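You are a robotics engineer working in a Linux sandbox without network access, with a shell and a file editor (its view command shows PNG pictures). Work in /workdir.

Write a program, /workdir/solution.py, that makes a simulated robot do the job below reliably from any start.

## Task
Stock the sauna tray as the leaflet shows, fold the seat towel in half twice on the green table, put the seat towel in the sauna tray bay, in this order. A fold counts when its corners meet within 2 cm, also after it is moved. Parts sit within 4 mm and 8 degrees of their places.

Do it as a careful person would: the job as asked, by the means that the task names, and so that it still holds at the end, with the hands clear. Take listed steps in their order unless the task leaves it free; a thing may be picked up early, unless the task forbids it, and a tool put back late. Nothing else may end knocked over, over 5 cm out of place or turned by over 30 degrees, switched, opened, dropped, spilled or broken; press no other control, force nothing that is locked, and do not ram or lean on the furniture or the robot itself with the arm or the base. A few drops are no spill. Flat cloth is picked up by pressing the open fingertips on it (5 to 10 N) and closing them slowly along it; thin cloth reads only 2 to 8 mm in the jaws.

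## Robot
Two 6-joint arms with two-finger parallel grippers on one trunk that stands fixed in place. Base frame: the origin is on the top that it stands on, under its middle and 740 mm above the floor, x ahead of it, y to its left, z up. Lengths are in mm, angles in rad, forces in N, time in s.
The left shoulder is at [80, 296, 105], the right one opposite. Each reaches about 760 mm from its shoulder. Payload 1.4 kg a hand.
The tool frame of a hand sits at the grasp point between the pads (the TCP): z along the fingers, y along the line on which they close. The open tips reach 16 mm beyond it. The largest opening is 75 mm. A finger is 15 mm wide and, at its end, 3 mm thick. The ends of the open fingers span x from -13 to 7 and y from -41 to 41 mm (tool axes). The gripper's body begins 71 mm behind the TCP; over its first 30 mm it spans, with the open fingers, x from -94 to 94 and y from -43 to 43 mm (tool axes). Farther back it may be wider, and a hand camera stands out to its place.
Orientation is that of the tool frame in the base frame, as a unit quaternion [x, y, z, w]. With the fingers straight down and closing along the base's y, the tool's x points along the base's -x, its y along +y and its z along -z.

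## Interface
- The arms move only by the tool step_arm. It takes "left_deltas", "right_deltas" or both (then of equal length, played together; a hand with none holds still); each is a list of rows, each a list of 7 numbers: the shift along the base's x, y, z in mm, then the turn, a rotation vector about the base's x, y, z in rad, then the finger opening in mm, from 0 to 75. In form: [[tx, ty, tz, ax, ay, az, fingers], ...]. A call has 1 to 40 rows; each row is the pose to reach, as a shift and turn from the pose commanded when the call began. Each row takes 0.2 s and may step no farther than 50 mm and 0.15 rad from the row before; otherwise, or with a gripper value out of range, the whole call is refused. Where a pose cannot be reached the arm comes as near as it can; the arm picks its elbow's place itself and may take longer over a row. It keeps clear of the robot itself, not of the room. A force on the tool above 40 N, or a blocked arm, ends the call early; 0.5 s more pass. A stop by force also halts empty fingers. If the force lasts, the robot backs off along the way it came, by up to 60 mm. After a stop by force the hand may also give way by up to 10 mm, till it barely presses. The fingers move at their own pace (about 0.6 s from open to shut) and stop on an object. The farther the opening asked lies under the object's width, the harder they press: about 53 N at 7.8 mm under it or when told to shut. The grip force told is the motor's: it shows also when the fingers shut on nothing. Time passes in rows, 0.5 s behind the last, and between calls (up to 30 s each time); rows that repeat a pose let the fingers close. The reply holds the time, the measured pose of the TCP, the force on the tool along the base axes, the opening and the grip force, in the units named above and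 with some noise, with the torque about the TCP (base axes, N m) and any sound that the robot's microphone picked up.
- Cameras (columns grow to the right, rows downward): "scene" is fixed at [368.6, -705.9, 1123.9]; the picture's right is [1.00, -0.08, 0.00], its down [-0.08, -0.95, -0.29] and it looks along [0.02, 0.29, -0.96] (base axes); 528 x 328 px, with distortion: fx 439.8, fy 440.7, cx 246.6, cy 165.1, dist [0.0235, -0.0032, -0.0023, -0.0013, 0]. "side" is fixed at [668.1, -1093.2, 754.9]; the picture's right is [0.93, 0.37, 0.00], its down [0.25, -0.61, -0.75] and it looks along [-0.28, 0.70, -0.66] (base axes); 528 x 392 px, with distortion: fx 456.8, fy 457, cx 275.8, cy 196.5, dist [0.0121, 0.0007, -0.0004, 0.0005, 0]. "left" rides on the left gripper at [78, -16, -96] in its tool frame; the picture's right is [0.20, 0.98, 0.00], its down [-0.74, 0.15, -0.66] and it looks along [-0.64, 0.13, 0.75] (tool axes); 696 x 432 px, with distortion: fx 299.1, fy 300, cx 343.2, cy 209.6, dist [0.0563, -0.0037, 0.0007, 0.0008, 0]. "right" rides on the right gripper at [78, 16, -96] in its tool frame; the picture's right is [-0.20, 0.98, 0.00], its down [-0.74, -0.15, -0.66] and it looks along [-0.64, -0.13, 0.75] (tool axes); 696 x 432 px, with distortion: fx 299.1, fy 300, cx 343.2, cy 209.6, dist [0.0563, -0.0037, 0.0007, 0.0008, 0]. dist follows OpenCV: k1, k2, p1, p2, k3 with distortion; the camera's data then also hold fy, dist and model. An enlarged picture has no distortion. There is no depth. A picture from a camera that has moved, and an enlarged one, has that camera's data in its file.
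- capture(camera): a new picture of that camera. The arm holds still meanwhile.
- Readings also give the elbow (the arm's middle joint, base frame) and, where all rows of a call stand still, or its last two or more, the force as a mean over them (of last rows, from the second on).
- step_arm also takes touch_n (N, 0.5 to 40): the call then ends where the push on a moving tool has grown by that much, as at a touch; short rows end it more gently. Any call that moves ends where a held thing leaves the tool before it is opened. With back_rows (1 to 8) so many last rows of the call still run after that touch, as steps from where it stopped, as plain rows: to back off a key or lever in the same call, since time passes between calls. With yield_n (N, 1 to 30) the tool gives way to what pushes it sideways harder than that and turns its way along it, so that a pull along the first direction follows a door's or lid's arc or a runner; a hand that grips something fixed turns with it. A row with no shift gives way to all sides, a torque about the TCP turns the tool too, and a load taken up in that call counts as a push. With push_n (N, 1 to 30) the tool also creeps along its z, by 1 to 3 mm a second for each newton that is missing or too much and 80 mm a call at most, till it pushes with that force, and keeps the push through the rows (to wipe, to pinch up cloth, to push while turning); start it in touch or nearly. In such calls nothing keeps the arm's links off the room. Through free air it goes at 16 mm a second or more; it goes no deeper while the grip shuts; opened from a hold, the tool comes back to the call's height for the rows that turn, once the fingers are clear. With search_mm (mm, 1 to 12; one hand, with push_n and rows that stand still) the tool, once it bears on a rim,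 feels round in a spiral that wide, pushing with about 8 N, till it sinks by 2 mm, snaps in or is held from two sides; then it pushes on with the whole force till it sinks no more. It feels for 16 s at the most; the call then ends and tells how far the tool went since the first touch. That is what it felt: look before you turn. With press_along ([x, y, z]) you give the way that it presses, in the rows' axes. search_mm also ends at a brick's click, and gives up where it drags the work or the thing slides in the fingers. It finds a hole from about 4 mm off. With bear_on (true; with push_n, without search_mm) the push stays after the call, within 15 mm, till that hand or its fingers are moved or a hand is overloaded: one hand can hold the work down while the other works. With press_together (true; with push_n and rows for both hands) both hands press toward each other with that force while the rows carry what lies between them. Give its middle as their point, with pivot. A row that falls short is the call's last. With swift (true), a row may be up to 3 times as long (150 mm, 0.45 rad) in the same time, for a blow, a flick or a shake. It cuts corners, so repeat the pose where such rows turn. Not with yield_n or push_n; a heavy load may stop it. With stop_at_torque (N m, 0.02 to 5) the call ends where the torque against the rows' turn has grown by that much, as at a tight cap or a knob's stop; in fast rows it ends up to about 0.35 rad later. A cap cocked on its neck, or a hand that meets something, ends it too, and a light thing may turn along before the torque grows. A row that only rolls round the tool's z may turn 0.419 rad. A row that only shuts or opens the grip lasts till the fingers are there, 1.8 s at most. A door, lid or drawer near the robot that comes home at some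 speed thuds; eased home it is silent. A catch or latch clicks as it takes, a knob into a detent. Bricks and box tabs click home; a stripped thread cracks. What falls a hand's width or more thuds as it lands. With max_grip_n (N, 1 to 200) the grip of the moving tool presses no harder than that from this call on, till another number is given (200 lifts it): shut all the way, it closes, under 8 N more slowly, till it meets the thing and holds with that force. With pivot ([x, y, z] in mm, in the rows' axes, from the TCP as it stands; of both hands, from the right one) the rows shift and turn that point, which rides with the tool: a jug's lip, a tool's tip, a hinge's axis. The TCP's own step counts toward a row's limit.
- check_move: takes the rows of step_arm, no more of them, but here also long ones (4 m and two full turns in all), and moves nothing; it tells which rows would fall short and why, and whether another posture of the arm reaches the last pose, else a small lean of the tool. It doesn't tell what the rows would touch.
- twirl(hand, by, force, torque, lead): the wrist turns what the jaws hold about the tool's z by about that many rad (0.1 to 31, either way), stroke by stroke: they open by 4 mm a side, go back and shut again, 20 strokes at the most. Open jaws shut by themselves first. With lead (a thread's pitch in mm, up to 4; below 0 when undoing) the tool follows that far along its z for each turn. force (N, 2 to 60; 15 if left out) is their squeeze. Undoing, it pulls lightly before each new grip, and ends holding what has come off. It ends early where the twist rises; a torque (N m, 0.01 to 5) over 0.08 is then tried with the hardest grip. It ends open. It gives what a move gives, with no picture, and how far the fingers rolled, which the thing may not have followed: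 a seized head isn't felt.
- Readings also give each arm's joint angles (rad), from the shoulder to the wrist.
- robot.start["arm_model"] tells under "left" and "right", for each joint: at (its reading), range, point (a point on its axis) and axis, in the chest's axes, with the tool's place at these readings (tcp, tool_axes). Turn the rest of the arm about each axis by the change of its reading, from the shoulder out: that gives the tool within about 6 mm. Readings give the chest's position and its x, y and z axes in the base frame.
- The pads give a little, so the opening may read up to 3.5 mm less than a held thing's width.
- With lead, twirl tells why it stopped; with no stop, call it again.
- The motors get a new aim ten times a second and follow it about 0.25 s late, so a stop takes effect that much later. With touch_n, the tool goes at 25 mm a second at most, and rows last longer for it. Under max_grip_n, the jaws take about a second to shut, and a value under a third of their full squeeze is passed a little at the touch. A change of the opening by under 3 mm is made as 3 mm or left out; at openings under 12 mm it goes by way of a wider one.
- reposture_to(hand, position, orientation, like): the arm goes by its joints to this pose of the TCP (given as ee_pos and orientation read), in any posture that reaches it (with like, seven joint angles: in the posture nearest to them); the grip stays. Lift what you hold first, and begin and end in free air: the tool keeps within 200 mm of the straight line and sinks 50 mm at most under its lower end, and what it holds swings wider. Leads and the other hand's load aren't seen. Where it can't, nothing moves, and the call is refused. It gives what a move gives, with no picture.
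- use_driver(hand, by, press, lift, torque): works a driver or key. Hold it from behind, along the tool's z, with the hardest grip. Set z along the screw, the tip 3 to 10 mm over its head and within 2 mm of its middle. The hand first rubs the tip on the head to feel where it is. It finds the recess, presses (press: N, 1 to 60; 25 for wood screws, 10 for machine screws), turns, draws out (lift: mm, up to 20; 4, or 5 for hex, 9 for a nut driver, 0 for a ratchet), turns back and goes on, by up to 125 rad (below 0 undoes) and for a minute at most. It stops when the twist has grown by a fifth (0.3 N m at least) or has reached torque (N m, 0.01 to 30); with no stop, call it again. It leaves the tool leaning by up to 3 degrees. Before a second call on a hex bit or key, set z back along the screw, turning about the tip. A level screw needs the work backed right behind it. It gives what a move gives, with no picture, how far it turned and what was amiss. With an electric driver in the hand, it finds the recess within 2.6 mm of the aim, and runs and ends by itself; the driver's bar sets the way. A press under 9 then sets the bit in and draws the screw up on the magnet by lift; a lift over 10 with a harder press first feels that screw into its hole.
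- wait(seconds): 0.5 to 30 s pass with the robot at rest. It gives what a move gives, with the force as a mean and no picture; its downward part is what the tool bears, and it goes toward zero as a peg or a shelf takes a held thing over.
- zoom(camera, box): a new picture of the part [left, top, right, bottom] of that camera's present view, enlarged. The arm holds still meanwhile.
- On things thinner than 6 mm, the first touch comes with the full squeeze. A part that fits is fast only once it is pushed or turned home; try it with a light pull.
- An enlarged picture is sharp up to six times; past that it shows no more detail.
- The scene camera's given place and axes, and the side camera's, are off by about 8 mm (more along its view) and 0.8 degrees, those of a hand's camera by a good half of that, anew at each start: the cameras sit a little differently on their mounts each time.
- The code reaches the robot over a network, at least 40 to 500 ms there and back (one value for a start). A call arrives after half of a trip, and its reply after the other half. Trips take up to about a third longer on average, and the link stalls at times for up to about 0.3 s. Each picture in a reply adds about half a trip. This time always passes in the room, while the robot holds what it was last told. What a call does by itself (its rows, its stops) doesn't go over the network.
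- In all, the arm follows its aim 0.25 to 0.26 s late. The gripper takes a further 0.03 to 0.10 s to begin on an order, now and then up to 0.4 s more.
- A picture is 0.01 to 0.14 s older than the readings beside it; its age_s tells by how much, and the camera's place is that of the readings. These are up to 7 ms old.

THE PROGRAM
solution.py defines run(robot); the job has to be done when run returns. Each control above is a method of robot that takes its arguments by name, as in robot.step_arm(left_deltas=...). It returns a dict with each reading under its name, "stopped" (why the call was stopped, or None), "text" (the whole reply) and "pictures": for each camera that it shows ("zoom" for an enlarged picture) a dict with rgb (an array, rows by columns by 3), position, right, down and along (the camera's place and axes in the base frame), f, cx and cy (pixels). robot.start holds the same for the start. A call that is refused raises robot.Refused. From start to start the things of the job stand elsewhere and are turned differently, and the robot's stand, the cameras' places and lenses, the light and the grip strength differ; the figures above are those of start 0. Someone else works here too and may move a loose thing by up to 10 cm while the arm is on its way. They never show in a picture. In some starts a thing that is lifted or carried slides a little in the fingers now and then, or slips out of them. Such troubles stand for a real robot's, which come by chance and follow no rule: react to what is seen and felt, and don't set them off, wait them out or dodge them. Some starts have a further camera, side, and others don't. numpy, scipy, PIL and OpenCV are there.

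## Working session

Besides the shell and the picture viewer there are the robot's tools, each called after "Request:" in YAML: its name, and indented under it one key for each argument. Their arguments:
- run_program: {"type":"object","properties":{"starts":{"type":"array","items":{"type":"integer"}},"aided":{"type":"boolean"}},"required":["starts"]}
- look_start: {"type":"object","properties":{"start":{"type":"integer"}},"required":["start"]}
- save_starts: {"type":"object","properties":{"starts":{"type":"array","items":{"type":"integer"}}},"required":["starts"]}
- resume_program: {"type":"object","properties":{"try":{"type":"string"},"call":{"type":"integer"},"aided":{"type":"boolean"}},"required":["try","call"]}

Start 0 reads:
t: 0.0
left_ee_pos: [300.1, 242.1, 131.8]
left_orientation: [0.002, 1.0, -0.003, 0.0]
left_force: [-0.2, -0.5, -0.4]
left_torque: [0.02, 0.0, 0.0]
left_finger_gap: 75.0
left_grasp_force: 0.0
left_joint angles: [0.199, 0.066, 0.0, 1.731, 1.344, 1.566, 0.194]
left_elbow: [97.1, 293.0, 367.8]
right_ee_pos: [158.0, -539.2, 131.8]
right_orientation: [0.003, 1.0, -0.004, -0.004]
right_force: [-0.5, 0.0, -0.4]
right_torque: [0.0, -0.01, 0.01]
right_finger_gap: 75.0
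right_grasp_force: 0.2
right_joint angles: [-1.03, 0.021, 0.0, 1.778, 1.339, 1.58, -1.025]
right_elbow: [73.1, -321.8, 369.0]
chest position: [-0.1, 0.1, 105.0]
chest axes: [[1.0, 0.0, 0.0], [0.0, 1.0, 0.0], [0.0, 0.0, 1.0]]
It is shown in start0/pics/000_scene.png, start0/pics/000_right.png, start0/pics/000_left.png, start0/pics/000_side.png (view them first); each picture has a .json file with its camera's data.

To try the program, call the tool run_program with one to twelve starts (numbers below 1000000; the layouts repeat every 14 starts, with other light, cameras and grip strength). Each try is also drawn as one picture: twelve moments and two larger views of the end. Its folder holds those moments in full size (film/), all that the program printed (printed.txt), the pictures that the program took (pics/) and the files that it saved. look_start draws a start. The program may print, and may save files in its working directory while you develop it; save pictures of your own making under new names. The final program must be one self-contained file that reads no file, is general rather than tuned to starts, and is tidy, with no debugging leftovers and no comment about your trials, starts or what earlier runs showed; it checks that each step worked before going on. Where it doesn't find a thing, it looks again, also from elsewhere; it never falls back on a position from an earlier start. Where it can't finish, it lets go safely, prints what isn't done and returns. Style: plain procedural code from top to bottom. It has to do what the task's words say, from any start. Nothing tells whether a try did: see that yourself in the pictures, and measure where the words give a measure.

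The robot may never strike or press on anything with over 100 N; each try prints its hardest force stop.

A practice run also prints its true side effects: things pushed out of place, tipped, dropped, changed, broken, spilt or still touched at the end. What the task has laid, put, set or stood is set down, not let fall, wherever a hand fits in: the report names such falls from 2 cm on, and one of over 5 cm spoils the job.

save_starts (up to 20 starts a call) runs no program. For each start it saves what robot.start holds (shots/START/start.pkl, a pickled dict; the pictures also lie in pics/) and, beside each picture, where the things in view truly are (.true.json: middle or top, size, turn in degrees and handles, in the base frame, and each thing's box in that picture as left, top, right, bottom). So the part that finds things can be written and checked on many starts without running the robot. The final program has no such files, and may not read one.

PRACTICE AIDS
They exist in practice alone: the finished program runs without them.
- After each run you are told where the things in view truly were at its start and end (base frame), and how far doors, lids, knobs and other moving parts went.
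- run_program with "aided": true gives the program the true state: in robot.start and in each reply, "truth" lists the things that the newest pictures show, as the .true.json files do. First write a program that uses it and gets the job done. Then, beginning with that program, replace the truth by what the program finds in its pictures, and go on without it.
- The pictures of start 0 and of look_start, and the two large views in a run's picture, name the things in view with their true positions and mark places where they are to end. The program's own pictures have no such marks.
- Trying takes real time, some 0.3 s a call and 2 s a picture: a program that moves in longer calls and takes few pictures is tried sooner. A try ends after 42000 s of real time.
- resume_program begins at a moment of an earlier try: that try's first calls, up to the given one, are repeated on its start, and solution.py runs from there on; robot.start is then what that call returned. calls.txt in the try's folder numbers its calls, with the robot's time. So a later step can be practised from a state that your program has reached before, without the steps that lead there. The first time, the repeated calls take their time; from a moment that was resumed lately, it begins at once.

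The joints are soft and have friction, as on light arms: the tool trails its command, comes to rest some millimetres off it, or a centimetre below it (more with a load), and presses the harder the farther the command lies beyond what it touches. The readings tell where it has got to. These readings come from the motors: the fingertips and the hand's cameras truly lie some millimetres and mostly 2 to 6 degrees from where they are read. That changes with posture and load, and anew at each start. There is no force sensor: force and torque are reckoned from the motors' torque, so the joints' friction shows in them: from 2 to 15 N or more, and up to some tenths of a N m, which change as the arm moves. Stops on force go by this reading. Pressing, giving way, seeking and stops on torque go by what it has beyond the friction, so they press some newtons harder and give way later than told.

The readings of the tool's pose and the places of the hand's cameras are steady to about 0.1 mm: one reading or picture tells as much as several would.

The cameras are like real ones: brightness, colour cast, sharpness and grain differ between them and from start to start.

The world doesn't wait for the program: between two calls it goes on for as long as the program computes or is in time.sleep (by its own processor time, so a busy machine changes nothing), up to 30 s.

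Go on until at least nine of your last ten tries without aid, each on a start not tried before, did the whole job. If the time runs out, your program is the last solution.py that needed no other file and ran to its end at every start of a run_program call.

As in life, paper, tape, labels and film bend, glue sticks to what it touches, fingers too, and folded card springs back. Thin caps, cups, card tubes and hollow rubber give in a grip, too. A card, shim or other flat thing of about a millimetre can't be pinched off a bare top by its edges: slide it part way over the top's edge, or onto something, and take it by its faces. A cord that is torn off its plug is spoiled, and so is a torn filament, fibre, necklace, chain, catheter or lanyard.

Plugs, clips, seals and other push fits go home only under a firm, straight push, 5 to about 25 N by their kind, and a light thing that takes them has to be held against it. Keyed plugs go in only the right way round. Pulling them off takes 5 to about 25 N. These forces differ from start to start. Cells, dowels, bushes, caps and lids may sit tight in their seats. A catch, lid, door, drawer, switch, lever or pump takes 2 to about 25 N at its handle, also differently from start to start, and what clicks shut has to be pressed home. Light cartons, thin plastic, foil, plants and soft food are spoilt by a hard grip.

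```bash
cd /workdir; ls -laR . | head -100; nproc; free -g; python3 -V
```

```text
.:
total 16
drwxr-xr-x  4 agent agent 4096 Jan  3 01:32 .
drwxr-xr-x 22 root  root  4096 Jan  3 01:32 ..
drwxr-xr-x  2 agent agent 4096 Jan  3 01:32 pics
drwxr-xr-x  3 agent agent 4096 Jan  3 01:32 start0

./pics:
total 8
drwxr-xr-x 2 agent agent 4096 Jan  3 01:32 .
drwxr-xr-x 4 agent agent 4096 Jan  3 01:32 ..

./start0:
total 12
drwxr-xr-x 3 agent agent 4096 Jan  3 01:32 .
drwxr-xr-x 4 agent agent 4096 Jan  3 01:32 ..
drwxr-xr-x 2 agent agent 4096 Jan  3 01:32 pics

./start0/pics:
total 1328
drwxr-xr-x 2 agent agent   4096 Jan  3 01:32 .
drwxr-xr-x 3 agent agent   4096 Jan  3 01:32 ..
-rw-r--r-- 1 agent agent    274 Jan  1  1970 000_left.json
-rw-r--r-- 1 agent agent 364351 Jan  1  1970 000_left.png
-rw-r--r-- 1 agent agent    274 Jan  1  1970 000_right.json
-rw-r--r-- 1 agent agent 365871 Jan  1  1970 000_right.png
-rw-r--r-- 1 agent agent    277 Jan  1  1970 000_scene.json
-rw-r--r-- 1 agent agent 252768 Jan  1  1970 000_scene.png
-rw-r--r-- 1 agent agent    274 Jan  1  1970 000_side.json
-rw-r--r-- 1 agent agent 345341 Jan  1  1970 000_side.png
2
               total        used        free      shared  buff/cache   available
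Mem:               3           0           3           0           0           3
Swap:              0           0           0
Python 3.13.15
```

View /workdir/start0/pics/000_scene.png

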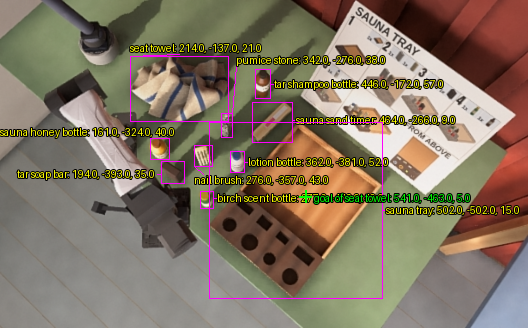

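View /workdir/start0/pics/000_side.png

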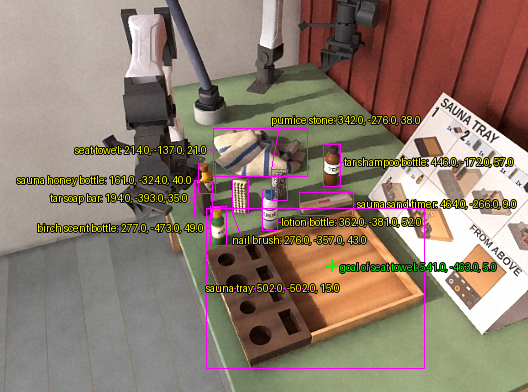

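View /workdir/start0/pics/000_left.png

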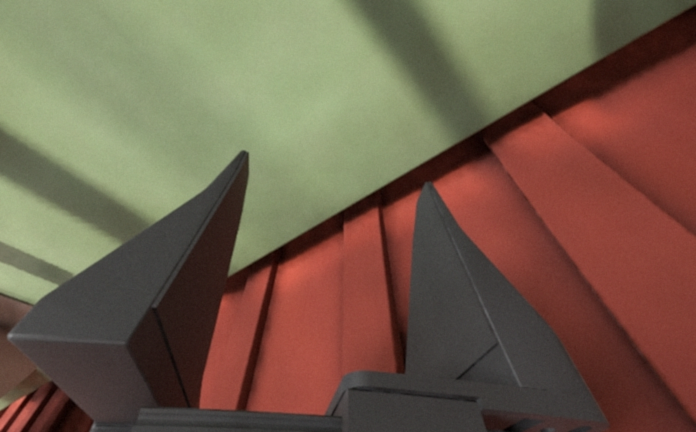

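View /workdir/start0/pics/000_right.png

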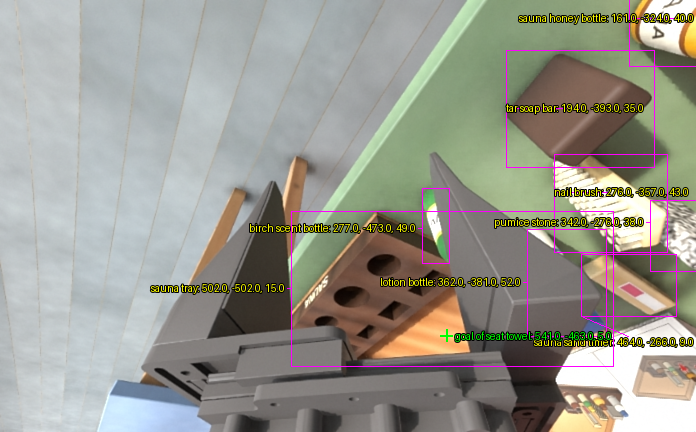

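Request:
save_starts:
  starts: [0,1,2,3,4,5,6,7,8,9,10,11,12,13]

```text
shots/0: start.pkl, pics/000_scene.true.json, pics/000_right.true.json, pics/000_left.true.json, pics/000_side.true.json
shots/1: start.pkl, pics/000_scene.true.json, pics/000_right.true.json, pics/000_left.true.json, pics/000_side.true.json
shots/2: start.pkl, pics/000_scene.true.json, pics/000_right.true.json, pics/000_left.true.json, pics/000_side.true.json
shots/3: start.pkl, pics/000_scene.true.json, pics/000_right.true.json, pics/000_left.true.json, pics/000_side.true.json
shots/4: start.pkl, pics/000_scene.true.json, pics/000_right.true.json, pics/000_left.true.json, pics/000_side.true.json
shots/5: start.pkl, pics/000_scene.true.json, pics/000_right.true.json, pics/000_left.true.json, pics/000_side.true.json
shots/6: start.pkl, pics/000_scene.true.json, pics/000_right.true.json, pics/000_left.true.json, pics/000_side.true.json
shots/7: start.pkl, pics/000_scene.true.json, pics/000_right.true.json, pics/000_left.true.json, pics/000_side.true.json
shots/8: start.pkl, pics/000_scene.true.json, pics/000_right.true.json, pics/000_left.true.json, pics/000_side.true.json
shots/9: start.pkl, pics/000_scene.true.json, pics/000_right.true.json, pics/000_left.true.json, pics/000_side.true.json
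shots/10: start.pkl, pics/000_scene.true.json, pics/000_right.true.json, pics/000_left.true.json, pics/000_side.true.json
shots/11: start.pkl, pics/000_scene.true.json, pics/000_right.true.json, pics/000_left.true.json, pics/000_side.true.json
shots/12: start.pkl, pics/000_scene.true.json, pics/000_right.true.json, pics/000_left.true.json, pics/000_side.true.json
shots/13: start.pkl, pics/000_scene.true.json, pics/000_right.true.json, pics/000_left.true.json, pics/000_side.true.json
```

```bash
cd /workdir; cat start0/pics/*.json; ls -R shots | head -50; pip list 2>/dev/null
```

```text
{"position": [221.5, 227.5, 229.6], "right": [-0.1967, 0.9804, -0.0032], "down": [0.7397, 0.1505, 0.6559], "along": [0.6436, 0.1266, -0.7548], "f": 299.1, "cx": 343.2, "cy": 209.6, "fy": 300.0, "dist": [0.0563, -0.0037, 0.0007, 0.0008, 0], "model": "radial", "age_s": 0.025}{"position": [80.8, -521.1, 227.1], "right": [0.2086, 0.9779, -0.0065], "down": [0.742, -0.1539, 0.6525], "along": [0.6372, -0.1409, -0.7578], "f": 299.1, "cx": 343.2, "cy": 209.6, "fy": 300.0, "dist": [0.0563, -0.0037, 0.0007, 0.0008, 0], "model": "radial", "age_s": 0.028}{"position": [368.6, -705.9, 1123.9], "right": [0.9969, -0.0789, 0.0], "down": [-0.0754, -0.9533, -0.2925], "along": [0.0231, 0.2916, -0.9563], "f": 439.8, "cx": 246.6, "cy": 165.1, "fy": 440.7, "dist": [0.0235, -0.0032, -0.0023, -0.0013, 0], "model": "radial", "age_s": 0.076}{"position": [668.1, -1093.2, 754.9], "right": [0.9275, 0.3737, 0.0], "down": [0.2462, -0.6111, -0.7523], "along": [-0.2811, 0.6978, -0.6589], "f": 456.8, "cx": 275.8, "cy": 196.5, "fy": 457.0, "dist": [0.0121, 0.0007, -0.0004, 0.0005, 0], "model": "radial", "age_s": 0.095}shots:
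0
1
10
11
12
13
2
3
4
5
6
7
8
9

shots/0:
pics
start.pkl

shots/0/pics:
000_left.json
000_left.png
000_left.true.json
000_right.json
000_right.png
000_right.true.json
000_scene.json
000_scene.png
000_scene.true.json
000_side.json
000_side.png
000_side.true.json

shots/1:
pics
start.pkl

shots/1/pics:
000_left.json
000_left.png
000_left.true.json
000_right.json
000_right.png
000_right.true.json
000_scene.json
000_scene.png
000_scene.true.json
000_side.json
000_side.png
```

```bash
cd /workdir; mkdir -p dev tmp; python3 -c "
import pickle,cv2,numpy as np
for g,ss in enumerate([range(0,4),range(4,8),range(8,12),range(12,14)]):
    ims=[]
    for s in ss:
        d=pickle.load(open(f'shots/{s}/start.pkl','rb'))
        im=d['pictures']['scene']['rgb'][:,:,::-1]
        print(s,im.shape,list(d['pictures']),d['pictures']['scene']['position'],d['pictures']['scene']['f'],d['left_ee_pos'],d['right_ee_pos'])
        im=cv2.resize(im,(960,600),interpolation=cv2.INTER_CUBIC)
        cv2.putText(im,str(s),(10,30),0,1,(0,255,255),2)
        ims.append(im)
    while len(ims)<4: ims.append(ims[0]*0)
    cv2.imwrite(f'tmp/m{g}.png',np.vstack([np.hstack(ims[:2]),np.hstack(ims[2:])]))
"
```

```text
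0 (328, 528, 3) ['scene', 'right', 'left', 'side'] [ 368.6 -705.9 1123.9] 439.8 [300.1, 242.1, 131.8] [158.0, -539.2, 131.8]
1 (328, 528, 3) ['scene', 'right', 'left', 'side'] [ 287.  -378.2 1169.7] 324.9 [300.1, 242.0, 131.3] [158.3, -539.7, 131.2]
2 (328, 528, 3) ['scene', 'right', 'left', 'side'] [ 278.6 -609.8 1117.6] 446.5 [300.7, 241.7, 131.4] [158.2, -539.3, 131.1]
3 (328, 528, 3) ['scene', 'right', 'left', 'side'] [ 193.8 -593.  1094.5] 349.6 [300.8, 242.4, 131.3] [158.4, -539.5, 131.0]
4 (328, 528, 3) ['scene', 'right', 'left', 'side'] [  425.9 -1442.2   896.1] 461.1 [299.2, 242.1, 142.0] [399.6, -297.5, 131.2]
5 (328, 528, 3) ['scene', 'right', 'left', 'side'] [ 199.1 -368.8 1145.5] 359.6 [298.5, 242.5, 144.0] [158.7, -539.7, 131.3]
6 (328, 528, 3) ['scene', 'right', 'left', 'side'] [ 153.1 -693.6 1451.4] 461.1 [300.1, 241.9, 131.1] [398.5, -297.1, 130.8]
7 (328, 528, 3) ['scene', 'right', 'left', 'side'] [ 165.7 -557.8 1137.1] 373.4 [298.2, 242.3, 146.3] [158.6, -539.6, 132.3]
8 (328, 528, 3) ['scene', 'right', 'left', 'side'] [  598.6 -1105.    776.9] 461.1 [299.8, 242.3, 131.6] [398.8, -297.8, 130.8]
9 (328, 528, 3) ['scene', 'right', 'left', 'side'] [ 351.2 -625.9 1098.1] 408.3 [300.1, 241.6, 132.7] [397.4, -297.7, 132.0]
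10 (328, 528, 3) ['scene', 'right', 'left', 'side'] [ 284.2 -609.1 1169.3] 362.6 [300.3, 242.8, 131.3] [158.8, -539.7, 131.1]
11 (328, 528, 3) ['scene', 'right', 'left', 'side'] [ 196.5 -564.8 1133.8] 386.2 [298.6, 242.1, 147.0] [158.1, -538.9, 131.3]
12 (328, 528, 3) ['scene', 'right', 'left', 'side'] [ 383.1   44.9 1464.4] 461.1 [300.6, 242.0, 131.3] [398.5, -297.1, 130.9]
13 (328, 528, 3) ['scene', 'right', 'left', 'side'] [ 258.  -551.5 1177.8] 340.3 [299.5, 241.8, 134.2] [158.3, -538.6, 131.4]
```

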